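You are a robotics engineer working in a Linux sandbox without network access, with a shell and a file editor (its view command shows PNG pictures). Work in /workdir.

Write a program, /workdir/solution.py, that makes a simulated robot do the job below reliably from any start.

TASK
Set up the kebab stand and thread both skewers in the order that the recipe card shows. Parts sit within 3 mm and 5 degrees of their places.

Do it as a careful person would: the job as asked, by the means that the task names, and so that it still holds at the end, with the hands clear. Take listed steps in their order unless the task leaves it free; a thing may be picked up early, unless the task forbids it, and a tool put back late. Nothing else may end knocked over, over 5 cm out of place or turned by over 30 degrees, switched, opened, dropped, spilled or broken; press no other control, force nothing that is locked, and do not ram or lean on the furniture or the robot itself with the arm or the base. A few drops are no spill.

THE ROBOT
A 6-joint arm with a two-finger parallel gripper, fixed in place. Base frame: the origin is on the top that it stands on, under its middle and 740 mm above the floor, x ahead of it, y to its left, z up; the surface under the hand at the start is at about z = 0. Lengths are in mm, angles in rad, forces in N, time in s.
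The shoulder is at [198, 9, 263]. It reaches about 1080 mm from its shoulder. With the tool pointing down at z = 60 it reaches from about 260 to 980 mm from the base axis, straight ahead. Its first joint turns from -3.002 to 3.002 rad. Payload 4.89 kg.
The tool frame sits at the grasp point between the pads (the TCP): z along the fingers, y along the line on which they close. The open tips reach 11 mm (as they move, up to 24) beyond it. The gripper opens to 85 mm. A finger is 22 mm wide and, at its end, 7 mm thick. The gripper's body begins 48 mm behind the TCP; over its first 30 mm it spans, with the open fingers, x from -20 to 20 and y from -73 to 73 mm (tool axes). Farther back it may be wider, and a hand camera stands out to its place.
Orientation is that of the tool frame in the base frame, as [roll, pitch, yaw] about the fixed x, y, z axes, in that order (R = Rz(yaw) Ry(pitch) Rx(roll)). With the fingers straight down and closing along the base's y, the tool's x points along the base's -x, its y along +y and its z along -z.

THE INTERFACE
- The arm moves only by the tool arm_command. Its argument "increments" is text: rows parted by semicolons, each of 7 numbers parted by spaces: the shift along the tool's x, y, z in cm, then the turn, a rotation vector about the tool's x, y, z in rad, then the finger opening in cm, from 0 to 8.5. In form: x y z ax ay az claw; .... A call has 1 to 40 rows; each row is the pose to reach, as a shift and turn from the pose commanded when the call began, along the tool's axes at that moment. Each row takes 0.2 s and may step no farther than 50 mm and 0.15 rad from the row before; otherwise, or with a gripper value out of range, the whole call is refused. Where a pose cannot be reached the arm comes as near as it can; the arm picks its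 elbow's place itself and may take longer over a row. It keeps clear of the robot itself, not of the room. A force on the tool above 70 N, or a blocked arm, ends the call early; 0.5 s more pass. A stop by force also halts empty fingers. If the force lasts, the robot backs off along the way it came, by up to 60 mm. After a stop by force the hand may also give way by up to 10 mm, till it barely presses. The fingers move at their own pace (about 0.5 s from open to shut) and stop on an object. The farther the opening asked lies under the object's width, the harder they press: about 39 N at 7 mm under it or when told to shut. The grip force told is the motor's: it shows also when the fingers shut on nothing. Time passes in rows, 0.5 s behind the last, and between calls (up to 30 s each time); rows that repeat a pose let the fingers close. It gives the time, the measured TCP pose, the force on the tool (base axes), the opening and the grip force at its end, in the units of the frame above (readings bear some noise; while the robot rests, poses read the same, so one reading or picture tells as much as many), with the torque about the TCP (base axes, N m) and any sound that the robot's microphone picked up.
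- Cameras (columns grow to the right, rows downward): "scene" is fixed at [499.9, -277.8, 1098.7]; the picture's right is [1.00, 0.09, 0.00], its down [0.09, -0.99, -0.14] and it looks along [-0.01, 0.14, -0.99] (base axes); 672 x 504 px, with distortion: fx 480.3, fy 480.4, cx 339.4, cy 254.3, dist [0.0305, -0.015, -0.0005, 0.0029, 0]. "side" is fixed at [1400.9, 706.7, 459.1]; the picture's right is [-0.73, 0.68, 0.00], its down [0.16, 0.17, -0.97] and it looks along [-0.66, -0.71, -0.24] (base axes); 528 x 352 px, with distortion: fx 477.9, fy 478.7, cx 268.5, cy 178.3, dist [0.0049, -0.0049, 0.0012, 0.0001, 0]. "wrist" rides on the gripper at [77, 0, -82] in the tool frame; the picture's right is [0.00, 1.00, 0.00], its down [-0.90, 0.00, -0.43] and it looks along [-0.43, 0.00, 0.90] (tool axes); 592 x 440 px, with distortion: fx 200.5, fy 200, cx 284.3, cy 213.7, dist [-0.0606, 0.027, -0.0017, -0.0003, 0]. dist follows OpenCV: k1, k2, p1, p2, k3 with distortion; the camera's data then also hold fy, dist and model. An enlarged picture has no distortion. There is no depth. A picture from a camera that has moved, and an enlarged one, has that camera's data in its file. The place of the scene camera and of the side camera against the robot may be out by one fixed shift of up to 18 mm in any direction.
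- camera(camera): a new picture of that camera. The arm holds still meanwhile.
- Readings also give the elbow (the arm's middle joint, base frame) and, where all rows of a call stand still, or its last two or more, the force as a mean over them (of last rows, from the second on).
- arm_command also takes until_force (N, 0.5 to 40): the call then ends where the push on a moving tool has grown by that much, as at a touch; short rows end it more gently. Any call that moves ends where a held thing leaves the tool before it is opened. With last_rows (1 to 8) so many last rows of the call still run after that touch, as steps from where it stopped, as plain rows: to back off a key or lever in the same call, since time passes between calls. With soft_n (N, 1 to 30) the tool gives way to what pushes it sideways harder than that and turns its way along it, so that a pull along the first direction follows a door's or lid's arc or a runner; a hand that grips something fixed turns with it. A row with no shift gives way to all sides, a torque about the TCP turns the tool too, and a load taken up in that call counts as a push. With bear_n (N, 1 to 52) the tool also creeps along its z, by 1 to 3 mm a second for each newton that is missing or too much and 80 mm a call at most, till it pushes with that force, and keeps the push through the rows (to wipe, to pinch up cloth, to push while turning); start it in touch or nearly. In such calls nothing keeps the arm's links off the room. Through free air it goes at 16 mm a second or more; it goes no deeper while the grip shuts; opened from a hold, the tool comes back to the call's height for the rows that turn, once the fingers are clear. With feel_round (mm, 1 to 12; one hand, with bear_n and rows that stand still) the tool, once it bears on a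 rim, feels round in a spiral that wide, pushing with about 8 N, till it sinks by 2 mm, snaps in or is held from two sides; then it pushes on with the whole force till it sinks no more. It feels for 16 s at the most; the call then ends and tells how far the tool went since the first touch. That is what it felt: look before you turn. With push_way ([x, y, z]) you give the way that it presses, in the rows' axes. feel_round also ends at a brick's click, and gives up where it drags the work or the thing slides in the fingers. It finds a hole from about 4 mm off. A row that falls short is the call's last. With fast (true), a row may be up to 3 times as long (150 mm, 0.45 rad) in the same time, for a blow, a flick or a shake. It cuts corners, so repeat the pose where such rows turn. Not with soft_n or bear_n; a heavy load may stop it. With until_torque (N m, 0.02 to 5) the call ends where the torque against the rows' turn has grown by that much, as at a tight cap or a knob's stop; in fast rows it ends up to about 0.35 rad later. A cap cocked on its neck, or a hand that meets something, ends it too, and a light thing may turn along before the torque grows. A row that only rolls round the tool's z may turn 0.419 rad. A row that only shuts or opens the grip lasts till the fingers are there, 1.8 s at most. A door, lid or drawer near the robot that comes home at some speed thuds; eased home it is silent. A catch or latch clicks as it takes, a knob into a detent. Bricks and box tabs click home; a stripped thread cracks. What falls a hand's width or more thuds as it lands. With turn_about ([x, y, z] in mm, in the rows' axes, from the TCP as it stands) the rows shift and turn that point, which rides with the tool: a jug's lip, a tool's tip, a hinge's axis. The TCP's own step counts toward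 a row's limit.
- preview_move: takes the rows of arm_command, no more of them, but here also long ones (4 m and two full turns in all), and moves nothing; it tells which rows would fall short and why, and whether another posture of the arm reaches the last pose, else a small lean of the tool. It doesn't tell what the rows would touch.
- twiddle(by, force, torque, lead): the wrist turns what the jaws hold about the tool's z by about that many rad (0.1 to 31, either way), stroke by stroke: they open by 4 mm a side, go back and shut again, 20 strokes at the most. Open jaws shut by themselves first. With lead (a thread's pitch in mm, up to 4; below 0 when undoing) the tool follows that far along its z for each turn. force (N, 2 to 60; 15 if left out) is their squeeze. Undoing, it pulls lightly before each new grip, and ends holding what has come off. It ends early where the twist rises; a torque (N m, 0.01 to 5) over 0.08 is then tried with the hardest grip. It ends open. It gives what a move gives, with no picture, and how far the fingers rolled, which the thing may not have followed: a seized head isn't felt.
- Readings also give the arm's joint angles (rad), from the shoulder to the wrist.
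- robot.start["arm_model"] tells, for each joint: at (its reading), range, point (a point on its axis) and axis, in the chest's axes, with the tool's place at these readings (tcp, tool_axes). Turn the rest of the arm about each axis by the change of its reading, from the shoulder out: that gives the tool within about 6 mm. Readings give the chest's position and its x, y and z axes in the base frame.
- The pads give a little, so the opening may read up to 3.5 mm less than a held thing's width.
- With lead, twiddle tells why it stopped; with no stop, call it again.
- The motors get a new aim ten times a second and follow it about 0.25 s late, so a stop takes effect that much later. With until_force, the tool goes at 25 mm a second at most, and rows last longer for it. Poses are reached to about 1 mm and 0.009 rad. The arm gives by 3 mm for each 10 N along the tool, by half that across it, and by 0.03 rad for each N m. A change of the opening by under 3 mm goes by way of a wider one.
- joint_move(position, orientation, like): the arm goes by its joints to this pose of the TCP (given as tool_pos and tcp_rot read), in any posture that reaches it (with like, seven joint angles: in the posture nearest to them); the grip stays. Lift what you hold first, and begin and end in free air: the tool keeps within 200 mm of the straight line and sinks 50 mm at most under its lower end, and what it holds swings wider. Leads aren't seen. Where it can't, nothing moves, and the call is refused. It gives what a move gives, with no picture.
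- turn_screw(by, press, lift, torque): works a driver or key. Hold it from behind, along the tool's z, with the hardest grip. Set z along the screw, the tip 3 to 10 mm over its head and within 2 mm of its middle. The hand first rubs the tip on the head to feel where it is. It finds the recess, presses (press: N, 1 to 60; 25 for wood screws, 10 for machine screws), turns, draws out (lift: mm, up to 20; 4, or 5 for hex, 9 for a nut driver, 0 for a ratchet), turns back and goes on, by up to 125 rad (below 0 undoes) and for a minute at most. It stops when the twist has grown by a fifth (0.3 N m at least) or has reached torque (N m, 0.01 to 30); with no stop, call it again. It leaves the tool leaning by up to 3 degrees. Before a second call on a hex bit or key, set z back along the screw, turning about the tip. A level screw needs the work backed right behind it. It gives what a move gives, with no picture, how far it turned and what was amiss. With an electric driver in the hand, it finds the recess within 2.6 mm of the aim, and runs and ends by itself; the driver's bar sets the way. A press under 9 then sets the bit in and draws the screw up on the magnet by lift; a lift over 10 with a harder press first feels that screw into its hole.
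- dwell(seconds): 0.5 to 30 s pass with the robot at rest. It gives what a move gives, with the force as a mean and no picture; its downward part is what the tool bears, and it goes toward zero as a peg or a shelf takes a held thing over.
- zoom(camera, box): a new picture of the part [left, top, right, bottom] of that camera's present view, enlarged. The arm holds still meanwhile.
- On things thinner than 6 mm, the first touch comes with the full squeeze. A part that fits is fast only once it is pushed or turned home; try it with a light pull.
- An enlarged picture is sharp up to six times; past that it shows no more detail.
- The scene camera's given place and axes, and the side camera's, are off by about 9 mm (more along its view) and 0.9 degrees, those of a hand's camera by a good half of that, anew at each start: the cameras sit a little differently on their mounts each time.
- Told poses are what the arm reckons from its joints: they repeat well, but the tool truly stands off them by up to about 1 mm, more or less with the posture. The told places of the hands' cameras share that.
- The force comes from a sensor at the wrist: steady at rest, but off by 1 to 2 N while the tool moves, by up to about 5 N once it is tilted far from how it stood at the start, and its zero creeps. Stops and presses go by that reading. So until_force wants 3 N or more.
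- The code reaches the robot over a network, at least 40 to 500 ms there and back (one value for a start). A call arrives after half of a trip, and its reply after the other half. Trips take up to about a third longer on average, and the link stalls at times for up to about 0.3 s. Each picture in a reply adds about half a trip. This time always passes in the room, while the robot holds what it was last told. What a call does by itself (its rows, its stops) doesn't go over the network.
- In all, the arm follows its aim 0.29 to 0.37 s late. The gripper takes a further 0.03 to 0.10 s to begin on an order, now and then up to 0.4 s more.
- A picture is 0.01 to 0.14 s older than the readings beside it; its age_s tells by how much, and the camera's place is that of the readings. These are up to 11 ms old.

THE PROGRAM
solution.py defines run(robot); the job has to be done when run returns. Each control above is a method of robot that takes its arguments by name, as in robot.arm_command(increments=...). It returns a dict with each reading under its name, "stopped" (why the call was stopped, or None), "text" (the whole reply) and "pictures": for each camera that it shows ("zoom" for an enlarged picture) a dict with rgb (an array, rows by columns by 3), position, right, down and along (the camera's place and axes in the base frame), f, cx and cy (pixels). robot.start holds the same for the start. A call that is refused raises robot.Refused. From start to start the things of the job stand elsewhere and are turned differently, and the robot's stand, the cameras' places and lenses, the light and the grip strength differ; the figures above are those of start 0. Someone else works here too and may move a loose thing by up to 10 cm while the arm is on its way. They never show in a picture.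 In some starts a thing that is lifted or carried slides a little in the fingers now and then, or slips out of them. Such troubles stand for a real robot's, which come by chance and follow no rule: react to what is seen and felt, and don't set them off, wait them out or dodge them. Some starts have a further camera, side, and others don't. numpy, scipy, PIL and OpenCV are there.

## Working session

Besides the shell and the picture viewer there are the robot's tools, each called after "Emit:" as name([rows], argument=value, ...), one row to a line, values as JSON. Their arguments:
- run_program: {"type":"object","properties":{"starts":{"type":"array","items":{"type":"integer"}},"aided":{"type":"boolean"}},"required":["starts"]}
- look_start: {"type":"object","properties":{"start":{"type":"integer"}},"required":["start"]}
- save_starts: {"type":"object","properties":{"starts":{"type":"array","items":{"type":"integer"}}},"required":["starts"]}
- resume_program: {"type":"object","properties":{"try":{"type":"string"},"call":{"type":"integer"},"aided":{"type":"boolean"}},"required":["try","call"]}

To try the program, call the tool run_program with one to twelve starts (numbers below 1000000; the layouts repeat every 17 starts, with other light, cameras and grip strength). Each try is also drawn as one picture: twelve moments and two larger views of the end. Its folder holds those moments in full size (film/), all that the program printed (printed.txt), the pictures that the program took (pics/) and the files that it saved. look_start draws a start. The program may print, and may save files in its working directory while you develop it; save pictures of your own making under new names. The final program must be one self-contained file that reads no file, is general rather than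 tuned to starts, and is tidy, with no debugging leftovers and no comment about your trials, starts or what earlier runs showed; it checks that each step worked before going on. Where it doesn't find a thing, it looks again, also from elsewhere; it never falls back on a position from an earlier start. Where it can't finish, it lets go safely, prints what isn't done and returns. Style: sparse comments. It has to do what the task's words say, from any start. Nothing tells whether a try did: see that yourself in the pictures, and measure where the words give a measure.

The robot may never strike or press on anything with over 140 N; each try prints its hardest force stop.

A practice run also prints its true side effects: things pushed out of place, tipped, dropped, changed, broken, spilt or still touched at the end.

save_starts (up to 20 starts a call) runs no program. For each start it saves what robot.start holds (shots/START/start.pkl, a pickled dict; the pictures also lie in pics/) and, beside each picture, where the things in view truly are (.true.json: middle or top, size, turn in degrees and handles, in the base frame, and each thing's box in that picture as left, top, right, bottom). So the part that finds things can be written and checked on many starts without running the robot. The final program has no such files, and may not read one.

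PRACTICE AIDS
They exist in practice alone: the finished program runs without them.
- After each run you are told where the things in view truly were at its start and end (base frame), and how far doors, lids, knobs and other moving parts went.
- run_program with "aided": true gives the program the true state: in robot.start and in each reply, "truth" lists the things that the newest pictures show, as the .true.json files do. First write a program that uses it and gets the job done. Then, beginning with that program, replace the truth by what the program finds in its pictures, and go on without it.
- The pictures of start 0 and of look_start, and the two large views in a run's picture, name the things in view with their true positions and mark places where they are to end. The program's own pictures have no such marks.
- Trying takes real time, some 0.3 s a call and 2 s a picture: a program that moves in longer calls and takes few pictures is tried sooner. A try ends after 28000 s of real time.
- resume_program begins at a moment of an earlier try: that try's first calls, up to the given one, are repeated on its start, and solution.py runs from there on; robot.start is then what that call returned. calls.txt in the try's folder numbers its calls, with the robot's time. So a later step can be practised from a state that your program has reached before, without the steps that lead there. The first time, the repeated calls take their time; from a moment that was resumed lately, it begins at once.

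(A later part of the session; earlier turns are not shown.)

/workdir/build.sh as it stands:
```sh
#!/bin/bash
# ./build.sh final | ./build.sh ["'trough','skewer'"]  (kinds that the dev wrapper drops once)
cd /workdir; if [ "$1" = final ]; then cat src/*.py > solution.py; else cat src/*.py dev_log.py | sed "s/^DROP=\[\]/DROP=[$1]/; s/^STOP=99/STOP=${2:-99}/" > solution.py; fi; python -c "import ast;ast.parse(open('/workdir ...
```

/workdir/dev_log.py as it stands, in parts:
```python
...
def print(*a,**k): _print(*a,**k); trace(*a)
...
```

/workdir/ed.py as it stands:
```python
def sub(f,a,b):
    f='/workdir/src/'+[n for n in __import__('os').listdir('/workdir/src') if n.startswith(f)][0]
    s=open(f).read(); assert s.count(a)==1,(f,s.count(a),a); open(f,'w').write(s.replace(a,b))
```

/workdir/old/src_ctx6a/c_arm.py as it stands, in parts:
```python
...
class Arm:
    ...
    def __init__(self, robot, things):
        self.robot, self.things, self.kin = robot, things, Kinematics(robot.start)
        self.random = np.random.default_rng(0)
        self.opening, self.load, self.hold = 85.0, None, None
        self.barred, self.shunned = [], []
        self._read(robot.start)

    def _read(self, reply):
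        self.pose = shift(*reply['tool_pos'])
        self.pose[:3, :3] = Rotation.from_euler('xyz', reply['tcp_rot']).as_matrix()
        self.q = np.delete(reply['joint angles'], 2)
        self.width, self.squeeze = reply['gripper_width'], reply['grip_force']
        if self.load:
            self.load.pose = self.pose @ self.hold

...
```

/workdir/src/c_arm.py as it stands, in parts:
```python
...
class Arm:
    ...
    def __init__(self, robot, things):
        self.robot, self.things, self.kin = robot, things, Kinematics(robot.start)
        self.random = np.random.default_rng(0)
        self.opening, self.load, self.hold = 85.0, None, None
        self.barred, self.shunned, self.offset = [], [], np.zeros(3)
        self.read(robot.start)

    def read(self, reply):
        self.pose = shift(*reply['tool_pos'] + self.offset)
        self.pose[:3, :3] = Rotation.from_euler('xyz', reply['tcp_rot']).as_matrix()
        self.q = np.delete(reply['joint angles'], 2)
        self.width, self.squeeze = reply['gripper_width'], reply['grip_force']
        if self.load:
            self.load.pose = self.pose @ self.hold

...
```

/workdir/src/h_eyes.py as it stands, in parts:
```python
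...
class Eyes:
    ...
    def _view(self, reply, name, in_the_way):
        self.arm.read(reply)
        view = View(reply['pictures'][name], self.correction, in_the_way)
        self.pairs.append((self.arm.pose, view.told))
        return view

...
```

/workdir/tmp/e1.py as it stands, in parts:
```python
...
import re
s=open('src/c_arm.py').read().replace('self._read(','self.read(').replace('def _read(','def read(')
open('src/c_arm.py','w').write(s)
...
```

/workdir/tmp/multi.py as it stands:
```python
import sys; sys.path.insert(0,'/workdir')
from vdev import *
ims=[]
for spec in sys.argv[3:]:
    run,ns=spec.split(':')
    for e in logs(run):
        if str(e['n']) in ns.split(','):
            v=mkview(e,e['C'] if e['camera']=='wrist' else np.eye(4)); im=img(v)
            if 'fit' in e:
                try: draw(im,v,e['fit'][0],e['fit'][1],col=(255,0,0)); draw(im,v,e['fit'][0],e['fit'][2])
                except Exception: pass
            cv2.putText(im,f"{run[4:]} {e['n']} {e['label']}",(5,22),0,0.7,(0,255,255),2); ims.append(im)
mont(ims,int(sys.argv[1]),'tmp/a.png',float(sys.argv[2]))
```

Emit:
run_program(starts=[1,3,15,46,2,4,21,25], aided=true)

```text
start 1: the program ran to its end; ended at 6 s after 3 calls; force stops 0; side effects: none; picture: runs/023_start1/film.png
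truly, at the start (base frame, mm): iron kebab stand middle [338.0, -308.0, 18.0], turned -91.0 degrees; drip trough middle [218.0, -257.0, 9.0], turned -106.0 degrees; steel skewer middle [98.0, -374.0, 77.0], turned -168.0 degrees; baby potato middle [727.0, -106.0, 14.0], turned 36.0 degrees; shallot chunk middle [762.0, -412.0, 12.0], turned 123.0 degrees; zucchini round middle [687.0, -417.0, 20.0], turned -16.0 degrees; cherry tomato middle [438.0, -397.0, 14.0], turned 170.0 degrees; steel skewer middle [115.0, -452.0, 77.0], turned -168.0 degrees; baby potato middle [611.0, -411.0, 24.0], turned 16.0 degrees; shallot chunk middle [637.0, -266.0, 22.0], turned 125.0 degrees; zucchini round middle [460.0, -169.0, 10.0], turned 6.0 degrees; cherry tomato middle [539.0, -236.0, 24.0], turned 88.0 degrees; kebab recipe card middle [414.0, -577.0, 133.0], turned -180.0 degrees; skewer holder middle [107.0, -413.0, 13.0], turned -168.0 degrees
truly, at the end (base frame, mm): iron kebab stand middle [338.0, -308.0, 18.0], turned -91.0 degrees; drip trough middle [218.0, -257.0, 9.0], turned -106.0 degrees; steel skewer middle [98.0, -374.0, 77.0], turned -168.0 degrees; baby potato middle [727.0, -106.0, 14.0], turned 36.0 degrees; shallot chunk middle [762.0, -412.0, 12.0], turned 123.0 degrees; zucchini round middle [687.0, -417.0, 20.0], turned -16.0 degrees; cherry tomato middle [438.0, -397.0, 14.0], turned 170.0 degrees; steel skewer middle [115.0, -452.0, 77.0], turned -168.0 degrees; baby potato middle [611.0, -411.0, 24.0], turned 16.0 degrees; shallot chunk middle [637.0, -266.0, 22.0], turned 125.0 degrees; zucchini round middle [460.0, -169.0, 10.0], turned 6.0 degrees; cherry tomato middle [539.0, -236.0, 24.0], turned 88.0 degrees; white prep board middle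 [611.0, -288.0, 5.0], turned -177.0 degrees; kebab recipe card middle [414.0, -577.0, 133.0], turned -180.0 degrees
Traceback (most recent call last):
  File "solution.py", line 1625, in run
    try: _run(TAP)
         ~~~~^^^^^
  File "solution.py", line 1541, in run
    step()
    ~~~~^^
  File "solution.py", line 1356, in do
    self.eyes.survey()
    ~~~~~~~~~~~~~~~~^^
  File "solution.py", line 1171, in survey
    self.note(self.picture())
              ~~~~~~~~~~~~^^
  File "solution.py", line 1017, in picture
    return self._view(self.robot.camera(camera=camera), camera, self.arm.solids())
                      ~~~~~~~~~~~~~~~~~^^^^^^^^^^^^^^^
  File "solution.py", line 1571, in call
    a=JOB.arm; a.read(r); p=dict(list(r['pictures'].values())[0]); p['rgb']=cv2.imencode('.png',p['rgb'][...,::-1])[1]
               ~~~~~~^^^
  File "solution.py", line 309, in read
    self.pose = shift(*reply['tool_pos'] + self.offset)
                       ~~~~~^^^^^^^^^^^^
KeyError: 'tool_pos'
real 6 calls 3

start 3: the program ran to its end; ended at 6 s after 3 calls; force stops 0; side effects: none; picture: runs/023_start3/film.png
truly, at the start (base frame, mm): iron kebab stand middle [345.0, -308.0, 18.0], turned -47.0 degrees; drip trough middle [321.0, -105.0, 9.0], turned -144.0 degrees; steel skewer middle [261.0, 47.0, 77.0], turned 164.0 degrees; baby potato middle [532.0, -288.0, 14.0], turned -8.0 degrees; shallot chunk middle [400.0, -171.0, 12.0], turned 148.0 degrees; zucchini round middle [797.0, -346.0, 10.0], turned 149.0 degrees; cherry tomato middle [597.0, -540.0, 24.0], turned 66.0 degrees; steel skewer middle [239.0, -30.0, 77.0], turned 164.0 degrees; baby potato middle [741.0, -305.0, 14.0], turned -160.0 degrees; shallot chunk middle [425.0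, -432.0, 12.0], turned 23.0 degrees; zucchini round middle [479.0, -85.0, 10.0], turned -121.0 degrees; cherry tomato middle [553.0, -633.0, 14.0], turned -152.0 degrees; kebab recipe card middle [310.0, -559.0, 133.0], turned 135.0 degrees
truly, at the end (base frame, mm): iron kebab stand middle [345.0, -308.0, 18.0], turned -47.0 degrees; drip trough middle [321.0, -105.0, 9.0], turned -144.0 degrees; steel skewer middle [261.0, 47.0, 77.0], turned 164.0 degrees; baby potato middle [532.0, -288.0, 14.0], turned -8.0 degrees; shallot chunk middle [400.0, -171.0, 12.0], turned 148.0 degrees; zucchini round middle [797.0, -346.0, 10.0], turned 149.0 degrees; cherry tomato middle [597.0, -540.0, 24.0], turned 66.0 degrees; steel skewer middle [239.0, -30.0, 77.0], turned 164.0 degrees; baby potato middle [741.0, -305.0, 14.0], turned -160.0 degrees; shallot chunk middle [425.0, -432.0, 12.0], turned 23.0 degrees; zucchini round middle [479.0, -85.0, 10.0], turned -121.0 degrees; cherry tomato middle [553.0, -633.0, 14.0], turned -152.0 degrees; kebab recipe card middle [310.0, -559.0, 133.0], turned 135.0 degrees; white prep board middle [587.0, -431.0, 5.0], turned 135.0 degrees
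Traceback (most recent call last):
  File "solution.py", line 1625, in run
    try: _run(TAP)
         ~~~~^^^^^
  File "solution.py", line 1541, in run
    step()
    ~~~~^^
  File "solution.py", line 1356, in do
    self.eyes.survey()
    ~~~~~~~~~~~~~~~~^^
  File "solution.py", line 1171, in survey
    self.note(self.picture())
              ~~~~~~~~~~~~^^
  File "solution.py", line 1017, in picture
    return self._view(self.robot.camera(camera=camera), camera, self.arm.solids())
                      ~~~~~~~~~~~~~~~~~^^^^^^^^^^^^^^^
  File "solution.py", line 1571, in call
    a=JOB.arm; a.read(r); p=dict(list(r['pictures'].values())[0]); p['rgb']=cv2.imencode('.png',p['rgb'][...,::-1])[1]
               ~~~~~~^^^
  File "solution.py", line 309, in read
    self.pose = shift(*reply['tool_pos'] + self.offset)
                       ~~~~~^^^^^^^^^^^^
KeyError: 'tool_pos'
real 7 calls 3

start 15: the program ran to its end; ended at 8 s after 3 calls; force stops 0; side effects: none; picture: runs/023_start15/film.png
truly, at the start (base frame, mm): iron kebab stand middle [288.0, 510.0, 18.0], turned -90.0 degrees; drip trough middle [362.0, 72.0, 9.0], turned 171.0 degrees; steel skewer middle [120.0, 205.0, 77.0], turned -99.0 degrees; baby potato middle [106.0, 428.0, 14.0], turned 175.0 degrees; shallot chunk middle [91.0, 818.0, 12.0], turned -48.0 degrees; zucchini round middle [379.0, 666.0, 20.0], turned 83.0 degrees; cherry tomato middle [291.0, 844.0, 14.0], turned -11.0 degrees; steel skewer middle [199.0, 193.0, 77.0], turned -99.0 degrees; baby potato middle [217.0, 830.0, 14.0], turned 18.0 degrees; shallot chunk middle [131.0, 584.0, 12.0], turned -32.0 degrees; zucchini round middle [382.0, 579.0, 10.0], turned -124.0 degrees; cherry tomato middle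 [400.0, 430.0, 14.0], turned -24.0 degrees
truly, at the end (base frame, mm): iron kebab stand middle [288.0, 510.0, 18.0], turned -90.0 degrees; drip trough middle [362.0, 72.0, 9.0], turned 171.0 degrees; steel skewer middle [120.0, 205.0, 77.0], turned -99.0 degrees; baby potato middle [106.0, 428.0, 14.0], turned 175.0 degrees; shallot chunk middle [91.0, 818.0, 12.0], turned -48.0 degrees; zucchini round middle [379.0, 666.0, 20.0], turned 83.0 degrees; cherry tomato middle [291.0, 844.0, 14.0], turned -11.0 degrees; steel skewer middle [199.0, 193.0, 77.0], turned -99.0 degrees; baby potato middle [217.0, 830.0, 14.0], turned 18.0 degrees; shallot chunk middle [131.0, 584.0, 12.0], turned -32.0 degrees; zucchini round middle [382.0, 579.0, 10.0], turned -124.0 degrees; cherry tomato middle [400.0, 430.0, 14.0], turned -24.0 degrees; white prep board middle [290.0, 720.0, 5.0], turned -90.0 degrees
Traceback (most recent call last):
  File "solution.py", line 1625, in run
    try: _run(TAP)
         ~~~~^^^^^
  File "solution.py", line 1541, in run
    step()
    ~~~~^^
  File "solution.py", line 1356, in do
    self.eyes.survey()
    ~~~~~~~~~~~~~~~~^^
  File "solution.py", line 1171, in survey
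    self.note(self.picture())
              ~~~~~~~~~~~~^^
  File "solution.py", line 1017, in picture
    return self._view(self.robot.camera(camera=camera), camera, self.arm.solids())
                      ~~~~~~~~~~~~~~~~~^^^^^^^^^^^^^^^
  File "solution.py", line 1571, in call
    a=JOB.arm; a.read(r); p=dict(list(r['pictures'].values())[0]); p['rgb']=cv2.imencode('.png',p['rgb'][...,::-1])[1]
               ~~~~~~^^^
  File "solution.py", line 309, in read
    self.pose = shift(*reply['tool_pos'] + self.offset)
                       ~~~~~^^^^^^^^^^^^
KeyError: 'tool_pos'
real 8 calls 3

start 46: the program ran to its end; ended at 5 s after 3 calls; force stops 0; side effects: none; picture: runs/023_start46/film.png
truly, at the start (base frame, mm): iron kebab stand middle [496.0, -131.0, 18.0], turned -163.0 degrees; drip trough middle [307.0, -292.0, 9.0], turned -89.0 degrees; steel skewer middle [169.0, -211.0, 77.0], turned -163.0 degrees; baby potato middle [888.0, -256.0, 14.0], turned 80.0 degrees; shallot chunk middle [760.0, -383.0, 22.0], turned -142.0 degrees; zucchini round middle [757.0, -486.0, 10.0], turned -57.0 degrees; cherry tomato middle [558.0, -261.0, 14.0], turned -127.0 degrees; steel skewer middle [192.0, -287.0, 77.0], turned -163.0 degrees; baby potato middle [493.0, -355.0, 14.0], turned -141.0 degrees; shallot chunk middle [446.0, -261.0, 12.0], turned -89.0 degrees; zucchini round middle [586.0, -333.0, 10.0], turned -94.0 degrees; cherry tomato middle [425.0, -322.0, 14.0], turned -28.0 degrees; white prep board middle [720.0, -290.0, 5.0], turned -180.0 degrees
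truly, at the end (base frame, mm): iron kebab stand middle [496.0, -131.0, 18.0], turned -163.0 degrees; drip trough middle [307.0, -292.0, 9.0], turned -89.0 degrees; steel skewer middle [169.0, -211.0, 77.0], turned -163.0 degrees; baby potato middle [888.0, -256.0, 14.0], turned 80.0 degrees; shallot chunk middle [760.0, -383.0, 22.0], turned -142.0 degrees; zucchini round middle [757.0, -486.0, 10.0], turned -57.0 degrees; cherry tomato middle [558.0, -261.0, 14.0], turned -127.0 degrees; steel skewer middle [192.0, -287.0, 77.0], turned -163.0 degrees; baby potato middle [493.0, -355.0, 14.0], turned -141.0 degrees; shallot chunk middle [446.0, -261.0, 12.0], turned -89.0 degrees; zucchini round middle [586.0, -333.0, 10.0], turned -94.0 degrees; cherry tomato middle [425.0, -322.0, 14.0], turned -28.0 degrees; white prep board middle [720.0, -290.0, 5.0], turned -180.0 degrees
Traceback (most recent call last):
  File "solution.py", line 1625, in run
    try: _run(TAP)
         ~~~~^^^^^
  File "solution.py", line 1541, in run
    step()
    ~~~~^^
  File "solution.py", line 1356, in do
    self.eyes.survey()
    ~~~~~~~~~~~~~~~~^^
  File "solution.py", line 1171, in survey
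    self.note(self.picture())
              ~~~~~~~~~~~~^^
  File "solution.py", line 1017, in picture
    return self._view(self.robot.camera(camera=camera), camera, self.arm.solids())
                      ~~~~~~~~~~~~~~~~~^^^^^^^^^^^^^^^
  File "solution.py", line 1571, in call
    a=JOB.arm; a.read(r); p=dict(list(r['pictures'].values())[0]); p['rgb']=cv2.imencode('.png',p['rgb'][...,::-1])[1]
               ~~~~~~^^^
  File "solution.py", line 309, in read
    self.pose = shift(*reply['tool_pos'] + self.offset)
                       ~~~~~^^^^^^^^^^^^
KeyError: 'tool_pos'
real 5 calls 3

start 2: the program ran to its end; ended at 4 s after 3 calls; force stops 0; side effects: none; picture: runs/023_start2/film.png
truly, at the start (base frame, mm): iron kebab stand middle [473.0, -275.0, 18.0], turned 1.0 degrees; drip trough middle [244.0, -347.0, 9.0], turned 105.0 degrees; steel skewer middle [180.0, -118.0, 77.0], turned -154.0 degrees; baby potato middle [583.0, -381.0, 14.0], turned 89.0 degrees; shallot chunk middle [647.0, -387.0, 22.0], turned -27.0 degrees; zucchini round middle [737.0, -462.0, 10.0], turned -157.0 degrees; cherry tomato middle [867.0, -257.0, 14.0], turned 13.0 degrees; steel skewer middle [215.0, -190.0, 77.0], turned -154.0 degrees; baby potato middle [388.0, -398.0, 14.0], turned -120.0 degrees; shallot chunk middle [574.0, -142.0, 12.0], turned -140.0 degrees; zucchini round middle [315.0, -131.0, 10.0], turned 26.0 degrees; cherry tomato middle [408.0, -126.0, 14.0], turned 178.0 degrees; kebab recipe card middle [475.0, -566.0, 133.0], turned 177.0 degrees; white prep board middle [720.0, -290.0, 5.0], turned -180.0 degrees
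truly, at the end (base frame, mm): iron kebab stand middle [473.0, -275.0, 18.0], turned 1.0 degrees; drip trough middle [244.0, -347.0, 9.0], turned 105.0 degrees; steel skewer middle [180.0, -118.0, 77.0], turned -154.0 degrees; baby potato middle [583.0, -381.0, 14.0], turned 89.0 degrees; shallot chunk middle [647.0, -387.0, 22.0], turned -27.0 degrees; zucchini round middle [737.0, -462.0, 10.0], turned -157.0 degrees; cherry tomato middle [867.0, -257.0, 14.0], turned 13.0 degrees; steel skewer middle [215.0, -190.0, 77.0], turned -154.0 degrees; baby potato middle [388.0, -398.0, 14.0], turned -120.0 degrees; shallot chunk middle [574.0, -142.0, 12.0], turned -140.0 degrees; zucchini round middle [315.0, -131.0, 10.0], turned 26.0 degrees; cherry tomato middle [408.0, -126.0, 14.0], turned 178.0 degrees; kebab recipe card middle [475.0, -566.0, 133.0], turned 177.0 degrees; white prep board middle [720.0, -290.0, 5.0], turned -180.0 degrees
Traceback (most recent call last):
  File "solution.py", line 1625, in run
    try: _run(TAP)
         ~~~~^^^^^
  File "solution.py", line 1541, in run
    step()
    ~~~~^^
  File "solution.py", line 1356, in do
    self.eyes.survey()
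    ~~~~~~~~~~~~~~~~^^
  File "solution.py", line 1171, in survey
    self.note(self.picture())
              ~~~~~~~~~~~~^^
  File "solution.py", line 1017, in picture
    return self._view(self.robot.camera(camera=camera), camera, self.arm.solids())
                      ~~~~~~~~~~~~~~~~~^^^^^^^^^^^^^^^
  File "solution.py", line 1571, in call
    a=JOB.arm; a.read(r); p=dict(list(r['pictures'].values())[0]); p['rgb']=cv2.imencode('.png',p['rgb'][...,::-1])[1]
               ~~~~~~^^^
  File "solution.py", line 309, in read
    self.pose = shift(*reply['tool_pos'] + self.offset)
                       ~~~~~^^^^^^^^^^^^
KeyError: 'tool_pos'
real 4 calls 3

start 4: the program ran to its end; ended at 7 s after 3 calls; force stops 0; side effects: none; picture: runs/023_start4/film.png
truly, at the start (base frame, mm): iron kebab stand middle [341.0, -365.0, 18.0], turned -3.0 degrees; drip trough middle [496.0, -147.0, 9.0], turned 62.0 degrees; steel skewer middle [278.0, -175.0, 77.0], turned 164.0 degrees; baby potato middle [827.0, -441.0, 24.0], turned -53.0 degrees; shallot chunk middle [757.0, -15.0, 12.0], turned -30.0 degrees; zucchini round middle [541.0, -336.0, 10.0], turned 0.0 degrees; cherry tomato middle [721.0, -210.0, 24.0], turned 7.0 degrees; steel skewer middle [256.0, -251.0, 77.0], turned 164.0 degrees; baby potato middle [615.0, -258.0, 14.0], turned -6.0 degrees; shallot chunk middle [622.0, -340.0, 12.0], turned -136.0 degrees; zucchini round middle [844.0, -271.0, 16.0], turned 42.0 degrees; cherry tomato middle [481.0, -323.0, 14.0], turned -108.0 degrees; kebab recipe card middle [407.0, -552.0, 133.0], turned -177.0 degrees; skewer holder middle [267.0, -213.0, 13.0], turned 164.0 degrees
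truly, at the end (base frame, mm): iron kebab stand middle [341.0, -365.0, 18.0], turned -3.0 degrees; drip trough middle [496.0, -147.0, 9.0], turned 62.0 degrees; steel skewer middle [278.0, -175.0, 77.0], turned 164.0 degrees; baby potato middle [827.0, -441.0, 24.0], turned -53.0 degrees; shallot chunk middle [757.0, -15.0, 12.0], turned -30.0 degrees; zucchini round middle [541.0, -336.0, 10.0], turned 0.0 degrees; cherry tomato middle [721.0, -210.0, 24.0], turned 7.0 degrees; steel skewer middle [256.0, -251.0, 77.0], turned 164.0 degrees; baby potato middle [615.0, -258.0, 14.0], turned -6.0 degrees; shallot chunk middle [622.0, -340.0, 12.0], turned -136.0 degrees; zucchini round middle [844.0, -271.0, 16.0], turned 42.0 degrees; cherry tomato middle [481.0, -323.0, 14.0], turned -108.0 degrees; white prep board middle [744.0, -305.0, 5.0], turned 179.0 degrees
Traceback (most recent call last):
  File "solution.py", line 1625, in run
    try: _run(TAP)
         ~~~~^^^^^
  File "solution.py", line 1541, in run
    step()
    ~~~~^^
  File "solution.py", line 1356, in do
    self.eyes.survey()
    ~~~~~~~~~~~~~~~~^^
  File "solution.py", line 1171, in survey
    self.note(self.picture())
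              ~~~~~~~~~~~~^^
  File "solution.py", line 1017, in picture
    return self._view(self.robot.camera(camera=camera), camera, self.arm.solids())
                      ~~~~~~~~~~~~~~~~~^^^^^^^^^^^^^^^
  File "solution.py", line 1571, in call
    a=JOB.arm; a.read(r); p=dict(list(r['pictures'].values())[0]); p['rgb']=cv2.imencode('.png',p['rgb'][...,::-1])[1]
               ~~~~~~^^^
  File "solution.py", line 309, in read
    self.pose = shift(*reply['tool_pos'] + self.offset)
                       ~~~~~^^^^^^^^^^^^
KeyError: 'tool_pos'
real 5 calls 3

start 21: the program ran to its end; ended at 5 s after 3 calls; force stops 0; side effects: none; picture: runs/023_start21/film.png
truly, at the start (base frame, mm): iron kebab stand middle [341.0, -365.0, 18.0], turned -3.0 degrees; drip trough middle [496.0, -147.0, 9.0], turned 62.0 degrees; steel skewer middle [278.0, -175.0, 77.0], turned 164.0 degrees; baby potato middle [827.0, -441.0, 24.0], turned -53.0 degrees; shallot chunk middle [757.0, -15.0, 12.0], turned -30.0 degrees; zucchini round middle [541.0, -336.0, 10.0], turned 0.0 degrees; cherry tomato middle [721.0, -210.0, 24.0], turned 7.0 degrees; steel skewer middle [256.0, -251.0, 77.0], turned 164.0 degrees; baby potato middle [615.0, -258.0, 14.0], turned -6.0 degrees; shallot chunk middle [622.0, -340.0, 12.0], turned -136.0 degrees; zucchini round middle [844.0, -271.0, 16.0], turned 42.0 degrees; cherry tomato middle [481.0, -323.0, 14.0], turned -108.0 degrees; white prep board middle [744.0, -305.0, 5.0], turned 179.0 degrees; kebab recipe card middle [407.0, -552.0, 133.0], turned -177.0 degrees; skewer holder middle [267.0, -213.0, 13.0], turned 164.0 degrees
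truly, at the end (base frame, mm): iron kebab stand middle [341.0, -365.0, 18.0], turned -3.0 degrees; drip trough middle [496.0, -147.0, 9.0], turned 62.0 degrees; steel skewer middle [278.0, -175.0, 77.0], turned 164.0 degrees; baby potato middle [827.0, -441.0, 24.0], turned -53.0 degrees; shallot chunk middle [757.0, -15.0, 12.0], turned -30.0 degrees; zucchini round middle [541.0, -336.0, 10.0], turned 0.0 degrees; cherry tomato middle [721.0, -210.0, 24.0], turned 7.0 degrees; steel skewer middle [256.0, -251.0, 77.0], turned 164.0 degrees; baby potato middle [615.0, -258.0, 14.0], turned -6.0 degrees; shallot chunk middle [622.0, -340.0, 12.0], turned -136.0 degrees; zucchini round middle [844.0, -271.0, 16.0], turned 42.0 degrees; cherry tomato middle [481.0, -323.0, 14.0], turned -108.0 degrees; white prep board middle [744.0, -305.0, 5.0], turned 179.0 degrees
Traceback (most recent call last):
  File "solution.py", line 1625, in run
    try: _run(TAP)
         ~~~~^^^^^
  File "solution.py", line 1541, in run
    step()
    ~~~~^^
  File "solution.py", line 1356, in do
    self.eyes.survey()
    ~~~~~~~~~~~~~~~~^^
  File "solution.py", line 1171, in survey
    self.note(self.picture())
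              ~~~~~~~~~~~~^^
  File "solution.py", line 1017, in picture
    return self._view(self.robot.camera(camera=camera), camera, self.arm.solids())
                      ~~~~~~~~~~~~~~~~~^^^^^^^^^^^^^^^
  File "solution.py", line 1571, in call
    a=JOB.arm; a.read(r); p=dict(list(r['pictures'].values())[0]); p['rgb']=cv2.imencode('.png',p['rgb'][...,::-1])[1]
               ~~~~~~^^^
  File "solution.py", line 309, in read
    self.pose = shift(*reply['tool_pos'] + self.offset)
                       ~~~~~^^^^^^^^^^^^
KeyError: 'tool_pos'
real 5 calls 3

start 25: the program ran to its end; ended at 7 s after 3 calls; force stops 0; side effects: none; picture: runs/023_start25/film.png
truly, at the start (base frame, mm): iron kebab stand middle [431.0, -278.0, 18.0], turned -2.0 degrees; drip trough middle [499.0, -22.0, 9.0], turned 127.0 degrees; steel skewer middle [206.0, -129.0, 77.0], turned -179.0 degrees; baby potato middle [744.0, -66.0, 24.0], turned -44.0 degrees; shallot chunk middle [839.0, -260.0, 12.0], turned 100.0 degrees; zucchini round middle [756.0, -386.0, 10.0], turned 170.0 degrees; cherry tomato middle [586.0, -257.0, 14.0], turned 176.0 degrees; steel skewer middle [207.0, -209.0, 77.0], turned -179.0 degrees; baby potato middle [832.0, -407.0, 14.0], turned -106.0 degrees; shallot chunk middle [676.0, -164.0, 22.0], turned 50.0 degrees; zucchini round middle [890.0, -102.0, 10.0], turned 177.0 degrees; cherry tomato middle [385.0, -149.0, 14.0], turned 3.0 degrees; white prep board middle [716.0, -171.0, 5.0], turned -180.0 degrees; skewer holder middle [207.0, -169.0, 13.0], turned -179.0 degrees; kebab recipe card middle [486.0, -458.0, 133.0], turned -179.0 degrees
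truly, at the end (base frame, mm): iron kebab stand middle [431.0, -278.0, 18.0], turned -2.0 degrees; drip trough middle [499.0, -22.0, 9.0], turned 127.0 degrees; steel skewer middle [206.0, -129.0, 77.0], turned -179.0 degrees; baby potato middle [744.0, -66.0, 24.0], turned -44.0 degrees; shallot chunk middle [839.0, -260.0, 12.0], turned 100.0 degrees; zucchini round middle [756.0, -386.0, 10.0], turned 170.0 degrees; cherry tomato middle [586.0, -257.0, 14.0], turned 176.0 degrees; steel skewer middle [207.0, -209.0, 77.0], turned -179.0 degrees; baby potato middle [832.0, -407.0, 14.0], turned -106.0 degrees; shallot chunk middle [676.0, -164.0, 22.0], turned 50.0 degrees; zucchini round middle [890.0, -102.0, 10.0], turned 177.0 degrees; cherry tomato middle [385.0, -149.0, 14.0], turned 3.0 degrees; white prep board middle [716.0, -171.0, 5.0], turned -180.0 degrees
Traceback (most recent call last):
  File "solution.py", line 1625, in run
    try: _run(TAP)
         ~~~~^^^^^
  File "solution.py", line 1541, in run
    step()
    ~~~~^^
  File "solution.py", line 1356, in do
    self.eyes.survey()
    ~~~~~~~~~~~~~~~~^^
  File "solution.py", line 1171, in survey
    self.note(self.picture())
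              ~~~~~~~~~~~~^^
  File "solution.py", line 1017, in picture
    return self._view(self.robot.camera(camera=camera), camera, self.arm.solids())
                      ~~~~~~~~~~~~~~~~~^^^^^^^^^^^^^^^
  File "solution.py", line 1571, in call
    a=JOB.arm; a.read(r); p=dict(list(r['pictures'].values())[0]); p['rgb']=cv2.imencode('.png',p['rgb'][...,::-1])[1]
               ~~~~~~^^^
  File "solution.py", line 309, in read
    self.pose = shift(*reply['tool_pos'] + self.offset)
                       ~~~~~^^^^^^^^^^^^
KeyError: 'tool_pos'
real 6 calls 3
```

```bash
cd /workdir && python - <<'E'
from ed import sub
sub('h',"        self.arm.read(reply)\n","")
s=open('src/c_arm.py').read().replace('self.read(','self._read(').replace('def read(','def _read(')
open('src/c_arm.py','w').write(s)
s=open('dev_log.py').read().replace("a.read(r); ","");open('dev_log.py','w').write(s)
E
rm -rf runs/023*; ./build.sh "'skewer'" 3
```

```text
1627 solution.py
```

Emit:
run_program(starts=[1,3], aided=true)

```text
start 1: the program ran to its end; ended at 239 s after 127 calls; force stops 0; side effects: none; picture: runs/024_start1/film.png
truly, at the start (base frame, mm): iron kebab stand middle [338.0, -308.0, 18.0], turned -91.0 degrees; drip trough middle [218.0, -257.0, 9.0], turned -106.0 degrees; steel skewer middle [98.0, -374.0, 77.0], turned -168.0 degrees; baby potato middle [727.0, -106.0, 14.0], turned 36.0 degrees; shallot chunk middle [762.0, -412.0, 12.0], turned 123.0 degrees; zucchini round middle [687.0, -417.0, 20.0], turned -16.0 degrees; cherry tomato middle [438.0, -397.0, 14.0], turned 170.0 degrees; steel skewer middle [115.0, -452.0, 77.0], turned -168.0 degrees; baby potato middle [611.0, -411.0, 24.0], turned 16.0 degrees; shallot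 chunk middle [637.0, -266.0, 22.0], turned 125.0 degrees; zucchini round middle [460.0, -169.0, 10.0], turned 6.0 degrees; cherry tomato middle [539.0, -236.0, 24.0], turned 88.0 degrees; kebab recipe card middle [414.0, -577.0, 133.0], turned -180.0 degrees; skewer holder middle [107.0, -413.0, 13.0], turned -168.0 degrees
truly, at the end (base frame, mm): iron kebab stand middle [338.0, -309.0, 18.0], turned -90.0 degrees; drip trough middle [339.0, -309.0, 21.0], turned -90.0 degrees; steel skewer middle [337.0, -359.0, 87.0], turned 153.0 degrees; baby potato middle [727.0, -106.0, 14.0], turned 36.0 degrees; shallot chunk middle [762.0, -412.0, 12.0], turned 123.0 degrees; zucchini round middle [687.0, -417.0, 20.0], turned -16.0 degrees; cherry tomato middle [438.0, -397.0, 14.0], turned 170.0 degrees; steel skewer middle [110.0, -430.0, 88.0], turned -153.0 degrees; baby potato middle [611.0, -411.0, 24.0], turned 16.0 degrees; shallot chunk middle [637.0, -266.0, 22.0], turned 125.0 degrees; zucchini round middle [460.0, -169.0, 10.0], turned 6.0 degrees; cherry tomato middle [539.0, -236.0, 24.0], turned 88.0 degrees; skewer holder middle [107.0, -413.0, 13.0], turned -168.0 degrees; kebab recipe card middle [414.0, -577.0, 133.0], turned -180.0 degrees
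   #39 stop: stopped in row 4: it sank and bears again, or is held from two sides;  58.0 19.8 [0.1, 0.2, -0.9]
   dev drop skewer row 1 of 9 at [ 115.3 -453.5  203.9]
skewer: it slipped from the fingers
 #81 inspect skewer FAIL 0.34/106 moved [-2.9 -2.1  0.1] lean 0 err [ 3.4 18.3 11.4] tilt 20 
skewer: it is not where it was
 #86 inspect skewer FAIL 0.31/108 moved [-1.7 -0.  -0. ] lean 0 err [ 1.  13.1 11.5] tilt 20 
skewer: it is not where it was
 #91 inspect skewer FAIL 0.34/108 moved [-2.5 -0.9  0.1] lean 0 err [ 1.9 14.3 11.4] tilt 20 
skewer: it is not where it was
 #96 inspect skewer FAIL 0.33/108 moved [-1.4 -1.1 -0.1] lean 0 err [ 1.6 12.9 11.6] tilt 20 
skewer: it is not where it was
 #101 inspect skewer FAIL 0.32/108 moved [-1.4 -0.2  0.1] lean 0 err [ 1.2 12.9 11.4] tilt 20 
skewer: it is not where it was
 #106 inspect skewer FAIL 0.35/108 moved [-1.8 -0.8  0. ] lean 0 err [ 1.8 14.1 11.5] tilt 20 
skewer: it is not where it was
 #111 inspect skewer FAIL 0.31/108 moved [-1.9  1.  -0. ] lean 0 err [ 1.9 11.8 11.5] tilt 20 
skewer: it is not where it was
 #116 inspect skewer FAIL 0.33/108 moved [-1.9 -0.1 -0. ] lean 0 err [ 1.5 13.1 11.5] tilt 20 
skewer: it is not where it was
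 #121 inspect skewer FAIL 0.33/108 moved [-1.8 -0.6  0. ] lean 0 err [ 1.6 13.2 11.5] tilt 20 
skewer: it is not where it was
 #126 inspect skewer FAIL 0.31/108 moved [-1.4 -0.4  0. ] lean 0 err [ 1.6 13.3 11.5] tilt 20 
skewer: it is not where it was
gave up on the skewer
Not done: skewer, potato, potato, shallot, shallot, zucchini, zucchini, tomato, tomato
real 230 calls 127

start 3: the program ran to its end; ended at 842 s after 301 calls; force stops 0; side effects: none; picture: runs/024_start3/film.png
truly, at the start (base frame, mm): iron kebab stand middle [345.0, -308.0, 18.0], turned -47.0 degrees; drip trough middle [321.0, -105.0, 9.0], turned -144.0 degrees; steel skewer middle [261.0, 47.0, 77.0], turned 164.0 degrees; baby potato middle [532.0, -288.0, 14.0], turned -8.0 degrees; shallot chunk middle [400.0, -171.0, 12.0], turned 148.0 degrees; zucchini round middle [797.0, -346.0, 10.0], turned 149.0 degrees; cherry tomato middle [597.0, -540.0, 24.0], turned 66.0 degrees; steel skewer middle [239.0, -30.0, 77.0], turned 164.0 degrees; baby potato middle [741.0, -305.0, 14.0], turned -160.0 degrees; shallot chunk middle [425.0, -432.0, 12.0], turned 23.0 degrees; zucchini round middle [479.0, -85.0, 10.0], turned -121.0 degrees; cherry tomato middle [553.0, -633.0, 14.0], turned -152.0 degrees; kebab recipe card middle [310.0, -559.0, 133.0], turned 135.0 degrees
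truly, at the end (base frame, mm): iron kebab stand middle [345.0, -308.0, 18.0], turned -47.0 degrees; drip trough middle [345.0, -308.0, 21.0], turned 133.0 degrees; steel skewer middle [379.0, -344.0, 87.0], turned 58.0 degrees; baby potato middle [532.0, -288.0, 14.0], turned -8.0 degrees; shallot chunk middle [400.0, -171.0, 12.0], turned 148.0 degrees; zucchini round middle [797.0, -346.0, 10.0], turned 149.0 degrees; cherry tomato middle [597.0, -540.0, 24.0], turned 66.0 degrees; steel skewer middle [316.0, -316.0, 31.0], turned 125.0 degrees; baby potato middle [741.0, -305.0, 14.0], turned -160.0 degrees; shallot chunk middle [425.0, -432.0, 12.0], turned 23.0 degrees; zucchini round middle [479.0, -85.0, 10.0], turned -121.0 degrees; cherry tomato middle [553.0, -633.0, 14.0], turned -152.0 degrees; kebab recipe card middle [310.0, -559.0, 133.0], turned 135.0 degrees; skewer holder middle [250.0, 9.0, 13.0], turned 164.0 degrees; white prep board middle [587.0, -431.0, 5.0], turned 135.0 degrees
views 0.34/124 lean 88 z -2 err [62.8 33.2 31.7] tilt 92
 #224 fallen 1 views 0.56/124 lean 101 z -1 err [31.8 31.3 42. ] tilt 92
 #226 fallen 2 views 0.41/248 lean 102 z 1 err [32.4 31.7 40.4] tilt 92
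 #232 fallen 1 views 0.26/124 lean 95 z 30 err [-31.9  35.6  60.8] tilt 0
skewer: no place to look from
 #238 fallen 1 views 0.51/124 lean 92 z 1 err [-4.7 45.5 32.3] tilt 92
 #240 fallen 2 views 0.45/248 lean 93 z 21 err [-8.3 50.1 12.2] tilt 92
 #242 fallen 3 views 0.38/364 lean 91 z 14 err [-11.1  49.1  18.4] tilt 92
 #244 fallen 1 views 0.29/124 lean 104 z 6 err [40.7 23.8 37.1] tilt 92
 #251 fallen 1 views 0.45/124 lean 103 z 13 err [-0.1 40.4 29.4] tilt 92
 #253 fallen 2 views 0.41/242 lean 90 z 9 err [-9.4 50.1 22.3] tilt 92
 #255 fallen 1 views 0.45/124 lean 88 z -11 err [-0.6 42.6 40.1] tilt 92
 #257 fallen 1 views 0.35/124 lean 99 z 7 err [50.8 25.2 32.1] tilt 92
 #259 fallen 1 views 0.34/124 lean 97 z 24 err [42.3 30.2 12.9] tilt 92
 #263 fallen 1 views 0.49/124 lean 90 z -5 err [-3.4 44.  36.3] tilt 92
 #265 fallen 2 views 0.43/248 lean 90 z 4 err [-5.  46.  26.5] tilt 92
 #267 fallen 1 views 0.49/124 lean 111 z 39 err [ 56.4 -17.3   9.9] tilt 92
 #269 fallen 2 views 0.35/248 lean 108 z 29 err [ 53.3 -15.3  17.7] tilt 92
skewer: no place to look from
 #275 fallen 1 views 0.53/124 lean 91 z 4 err [-9.9 50.4 28.4] tilt 92
 #277 fallen 2 views 0.53/248 lean 103 z 8 err [-12.7  45.8  34.5] tilt 92
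 #279 fallen 3 views 0.48/358 lean 102 z 26 err [-14.9  47.6  15. ] tilt 92
 #282 inspect fallen ok 0.49/124 moved [0.1 0.9 0.1] lean 102 err [-14.9  46.8  14.9] tilt 92 
skewer: no room to take it
 #285 inspect fallen ok 0.48/124 moved [ 0.2 -0.1  0. ] lean 102 err [-15.2  46.9  14.9] tilt 92 
skewer: no room to take it
 #288 inspect fallen ok 0.49/124 moved [-0.2  0.1  0. ] lean 102 err [-14.9  46.9  14.8] tilt 92 
skewer: no room to take it
 #291 inspect fallen ok 0.48/124 moved [-0.1 -0.2 -0. ] lean 102 err [-14.9  47.   14.8] tilt 92 
skewer: no room to take it
 #294 inspect fallen ok 0.49/124 moved [0.1 0.1 0. ] lean 102 err [-15.   47.   14.8] tilt 92 
skewer: no room to take it
 #297 inspect fallen ok 0.46/124 moved [-0.3  0.1  0.1] lean 102 err [-14.7  46.9  14.7] tilt 92 
skewer: no room to take it
 #300 inspect fallen ok 0.48/124 moved [-0.1  0.2  0.1] lean 102 err [-14.7  46.6  14.6] tilt 92 
skewer: no room to take it
gave up on the skewer
Not done: skewer, potato, potato, shallot, shallot, zucchini, zucchini, tomato, tomato
real 939 calls 301
```

```bash
cd /workdir && grep -v "^ #.*fallen [123] views" runs/024_start3/printed.txt | head -30; grep "fallen [123]" runs/024_start3/printed.txt | head -24; python tmp/multi.py 3 0.8 024_start1:80,81 024_start3:238,240,242,275,277,279,282
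```

```text
   dev drop skewer row 9 of 12 at [ 359.4 -279.3  165.6]
skewer: it slipped from the fingers
 #67 sits skewer FAIL 0.15/103 moved [ 2.9 -1.3 -0.1] lean 0 err [-64.6  29.7 -55.4] tilt 92 
skewer: no place to look from
 #77 sits skewer FAIL 0.14/103 moved [-1.4  3.   0.1] lean 1 err [-60.5  25.5 -55.4] tilt 92 
skewer: no place to look from
 #144 sits skewer FAIL 0.16/102 moved [ 2.9 -1.6  0.1] lean 0 err [-64.4  29.9 -55.4] tilt 92 
 #183 inspect fallen FAIL 0.44/124 moved [-1.1  0.6 -0.1] lean 90 err [34.  27.2 -0.4] tilt 92 
skewer: it is not where it was
skewer: no place to look from
skewer: no place to look from
 #282 inspect fallen ok 0.49/124 moved [0.1 0.9 0.1] lean 102 err [-14.9  46.8  14.9] tilt 92 
skewer: no room to take it
 #285 inspect fallen ok 0.48/124 moved [ 0.2 -0.1  0. ] lean 102 err [-15.2  46.9  14.9] tilt 92 
skewer: no room to take it
 #288 inspect fallen ok 0.49/124 moved [-0.2  0.1  0. ] lean 102 err [-14.9  46.9  14.8] tilt 92 
skewer: no room to take it
 #291 inspect fallen ok 0.48/124 moved [-0.1 -0.2 -0. ] lean 102 err [-14.9  47.   14.8] tilt 92 
skewer: no room to take it
 #294 inspect fallen ok 0.49/124 moved [0.1 0.1 0. ] lean 102 err [-15.   47.   14.8] tilt 92 
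skewer: no room to take it
 #297 inspect fallen ok 0.46/124 moved [-0.3  0.1  0.1] lean 102 err [-14.7  46.9  14.7] tilt 92 
skewer: no room to take it
 #300 inspect fallen ok 0.48/124 moved [-0.1  0.2  0.1] lean 102 err [-14.7  46.6  14.6] tilt 92 
skewer: no room to take it
gave up on the skewer
Not done: skewer, potato, potato, shallot, shallot, zucchini, zucchini, tomato, tomato
real 939 calls 301
 #81 fallen 1 views 0.27/124 lean 77 z -10 err [33.  30.9 30.2] tilt 92
 #85 fallen 1 views 0.46/124 lean 72 z -8 err [-6.6 47.9 23.5] tilt 92
 #87 fallen 2 views 0.46/248 lean 89 z 19 err [-7.6 49.4 11.6] tilt 92
 #89 fallen 3 views 0.39/372 lean 91 z 15 err [-12.   49.7  17.5] tilt 92
 #94 fallen 1 views 0.45/124 lean 75 z -8 err [-0.1 41.  26.5] tilt 92
 #96 fallen 1 views 0.30/124 lean 104 z 26 err [41.2 35.9 16.6] tilt 92
 #98 fallen 1 views 0.51/124 lean 93 z -3 err [-5.7 46.9 36.6] tilt 92
 #100 fallen 2 views 0.48/248 lean 91 z 18 err [-8.3 47.8 14.6] tilt 92
 #102 fallen 3 views 0.39/372 lean 89 z -5 err [-6.5 47.1 35. ] tilt 92
 #104 fallen 1 views 0.30/124 lean 95 z -2 err [39.8 39.  37.3] tilt 92
 #108 fallen 1 views 0.45/124 lean 85 z 28 err [-10.8  50.   -1.6] tilt 92
 #110 fallen 2 views 0.46/248 lean 89 z 51 err [ -6.7  36.9 -20.9] tilt 92
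 #112 fallen 3 views 0.43/372 lean 89 z 34 err [-24.1  41.1  -3.5] tilt 92
 #114 fallen 1 views 0.41/124 lean 94 z 32 err [ 9.4 28.7  1.9] tilt 92
 #116 fallen 1 views 0.34/124 lean 77 z -7 err [67.5 42.1 26.6] tilt 92
 #118 fallen 1 views 0.53/124 lean 90 z -3 err [37.2 30.4 33.9] tilt 92
 #120 fallen 2 views 0.39/248 lean 102 z 20 err [37.7 31.2 20.8] tilt 92
 #125 fallen 1 views 0.41/124 lean 99 z 1 err [51.8 47.4 83.6] tilt 0
 #127 fallen 1 views 0.46/87 lean 81 z 4 err [46.2 42.  64.9] tilt 0
 #129 fallen 2 views 0.42/210 lean 81 z -21 err [48.4 47.8 90.6] tilt 0
 #132 fallen 1 views 0.40/124 lean 78 z -6 err [44.3 42.1 72.9] tilt 0
 #134 fallen 1 views 0.38/124 lean 92 z -7 err [43.3 38.4 39.7] tilt 92
 #148 fallen 1 views 0.36/124 lean 89 z 12 err [43.  23.  18.3] tilt 92
 #150 fallen 1 views 0.49/124 lean 85 z -1 err [-2.1 42.4 27.3] tilt 92
```

View /workdir/tmp/a.png

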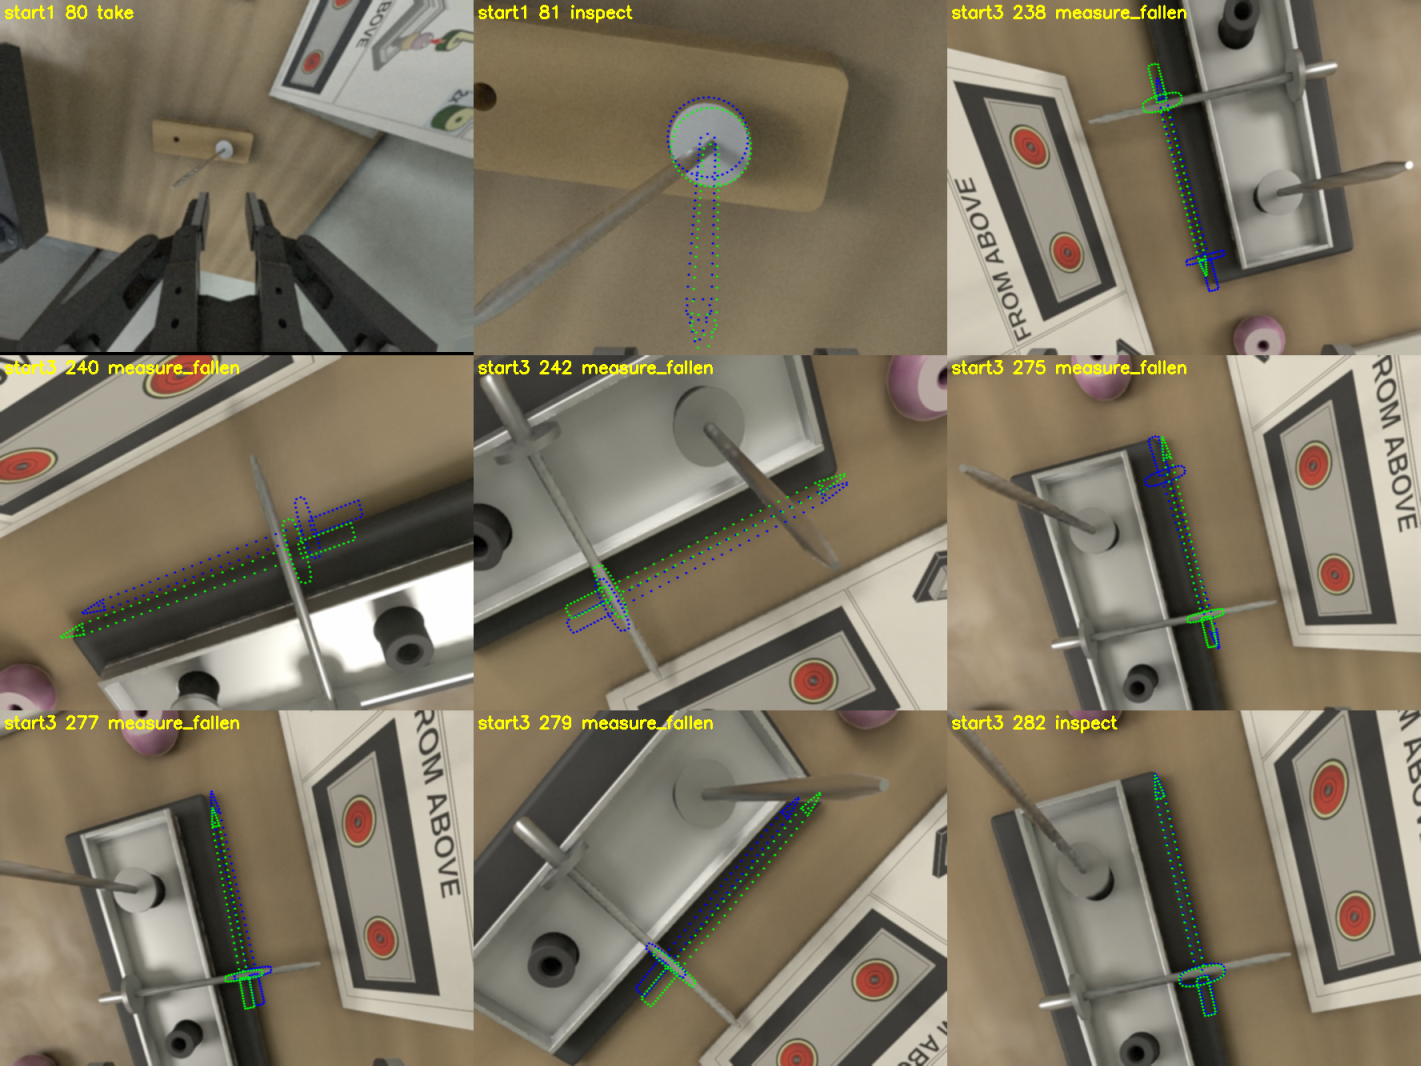

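```bash
cd /workdir && grep -B1 -A1 "slipped\|did not come up" runs/01[6-9]*/printed.txt runs/02[01]*/printed.txt | cut -c1-210 | head -50; python -c "
import cv2;print(cv2.__version__); print(cv2.createLineSegmentDetector())"
```

```text
runs/016_start17/printed.txt-   #180 heard: thud
runs/016_start17/printed.txt:tomato: it slipped from the fingers
runs/016_start17/printed.txt- #185 inspect tomato ok 0.76/84 moved [-0.4 -1.2  0.3] lean 0 err [ 0.2 -0.8  0.2] tilt 0 
--
runs/017_start17/printed.txt-   #184 heard: thud
runs/017_start17/printed.txt:it slipped from the fingers
runs/017_start17/printed.txt-Not done: tomato, tomato
--
runs/019_start43/printed.txt-   #66 stop: stopped in row 12: the held thing left the tool; the commanded pose is 0.0 34.7 [0.0, -0.6, 1.7]
runs/019_start43/printed.txt:skewer: it slipped from the fingers
runs/019_start43/printed.txt- #98 inspect_load potato ok 0.75/72 moved [-3.3 -3.  -2.5] lean 15 err [3.2 5.1 2.3] tilt 0 grip 37.6 16.6N
--
runs/019_start46/printed.txt-   #63 heard: thud
runs/019_start46/printed.txt:skewer: it slipped from the fingers
runs/019_start46/printed.txt-skewer: no skewer is to be seen
--
runs/019_start50/printed.txt-   #207 heard: thud
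runs/019_start50/printed.txt:tomato: it slipped from the fingers
runs/019_start50/printed.txt-real 864 calls 246
4.12.0
< cv2.LineSegmentDetector 0x7f7aefd58c10>
```

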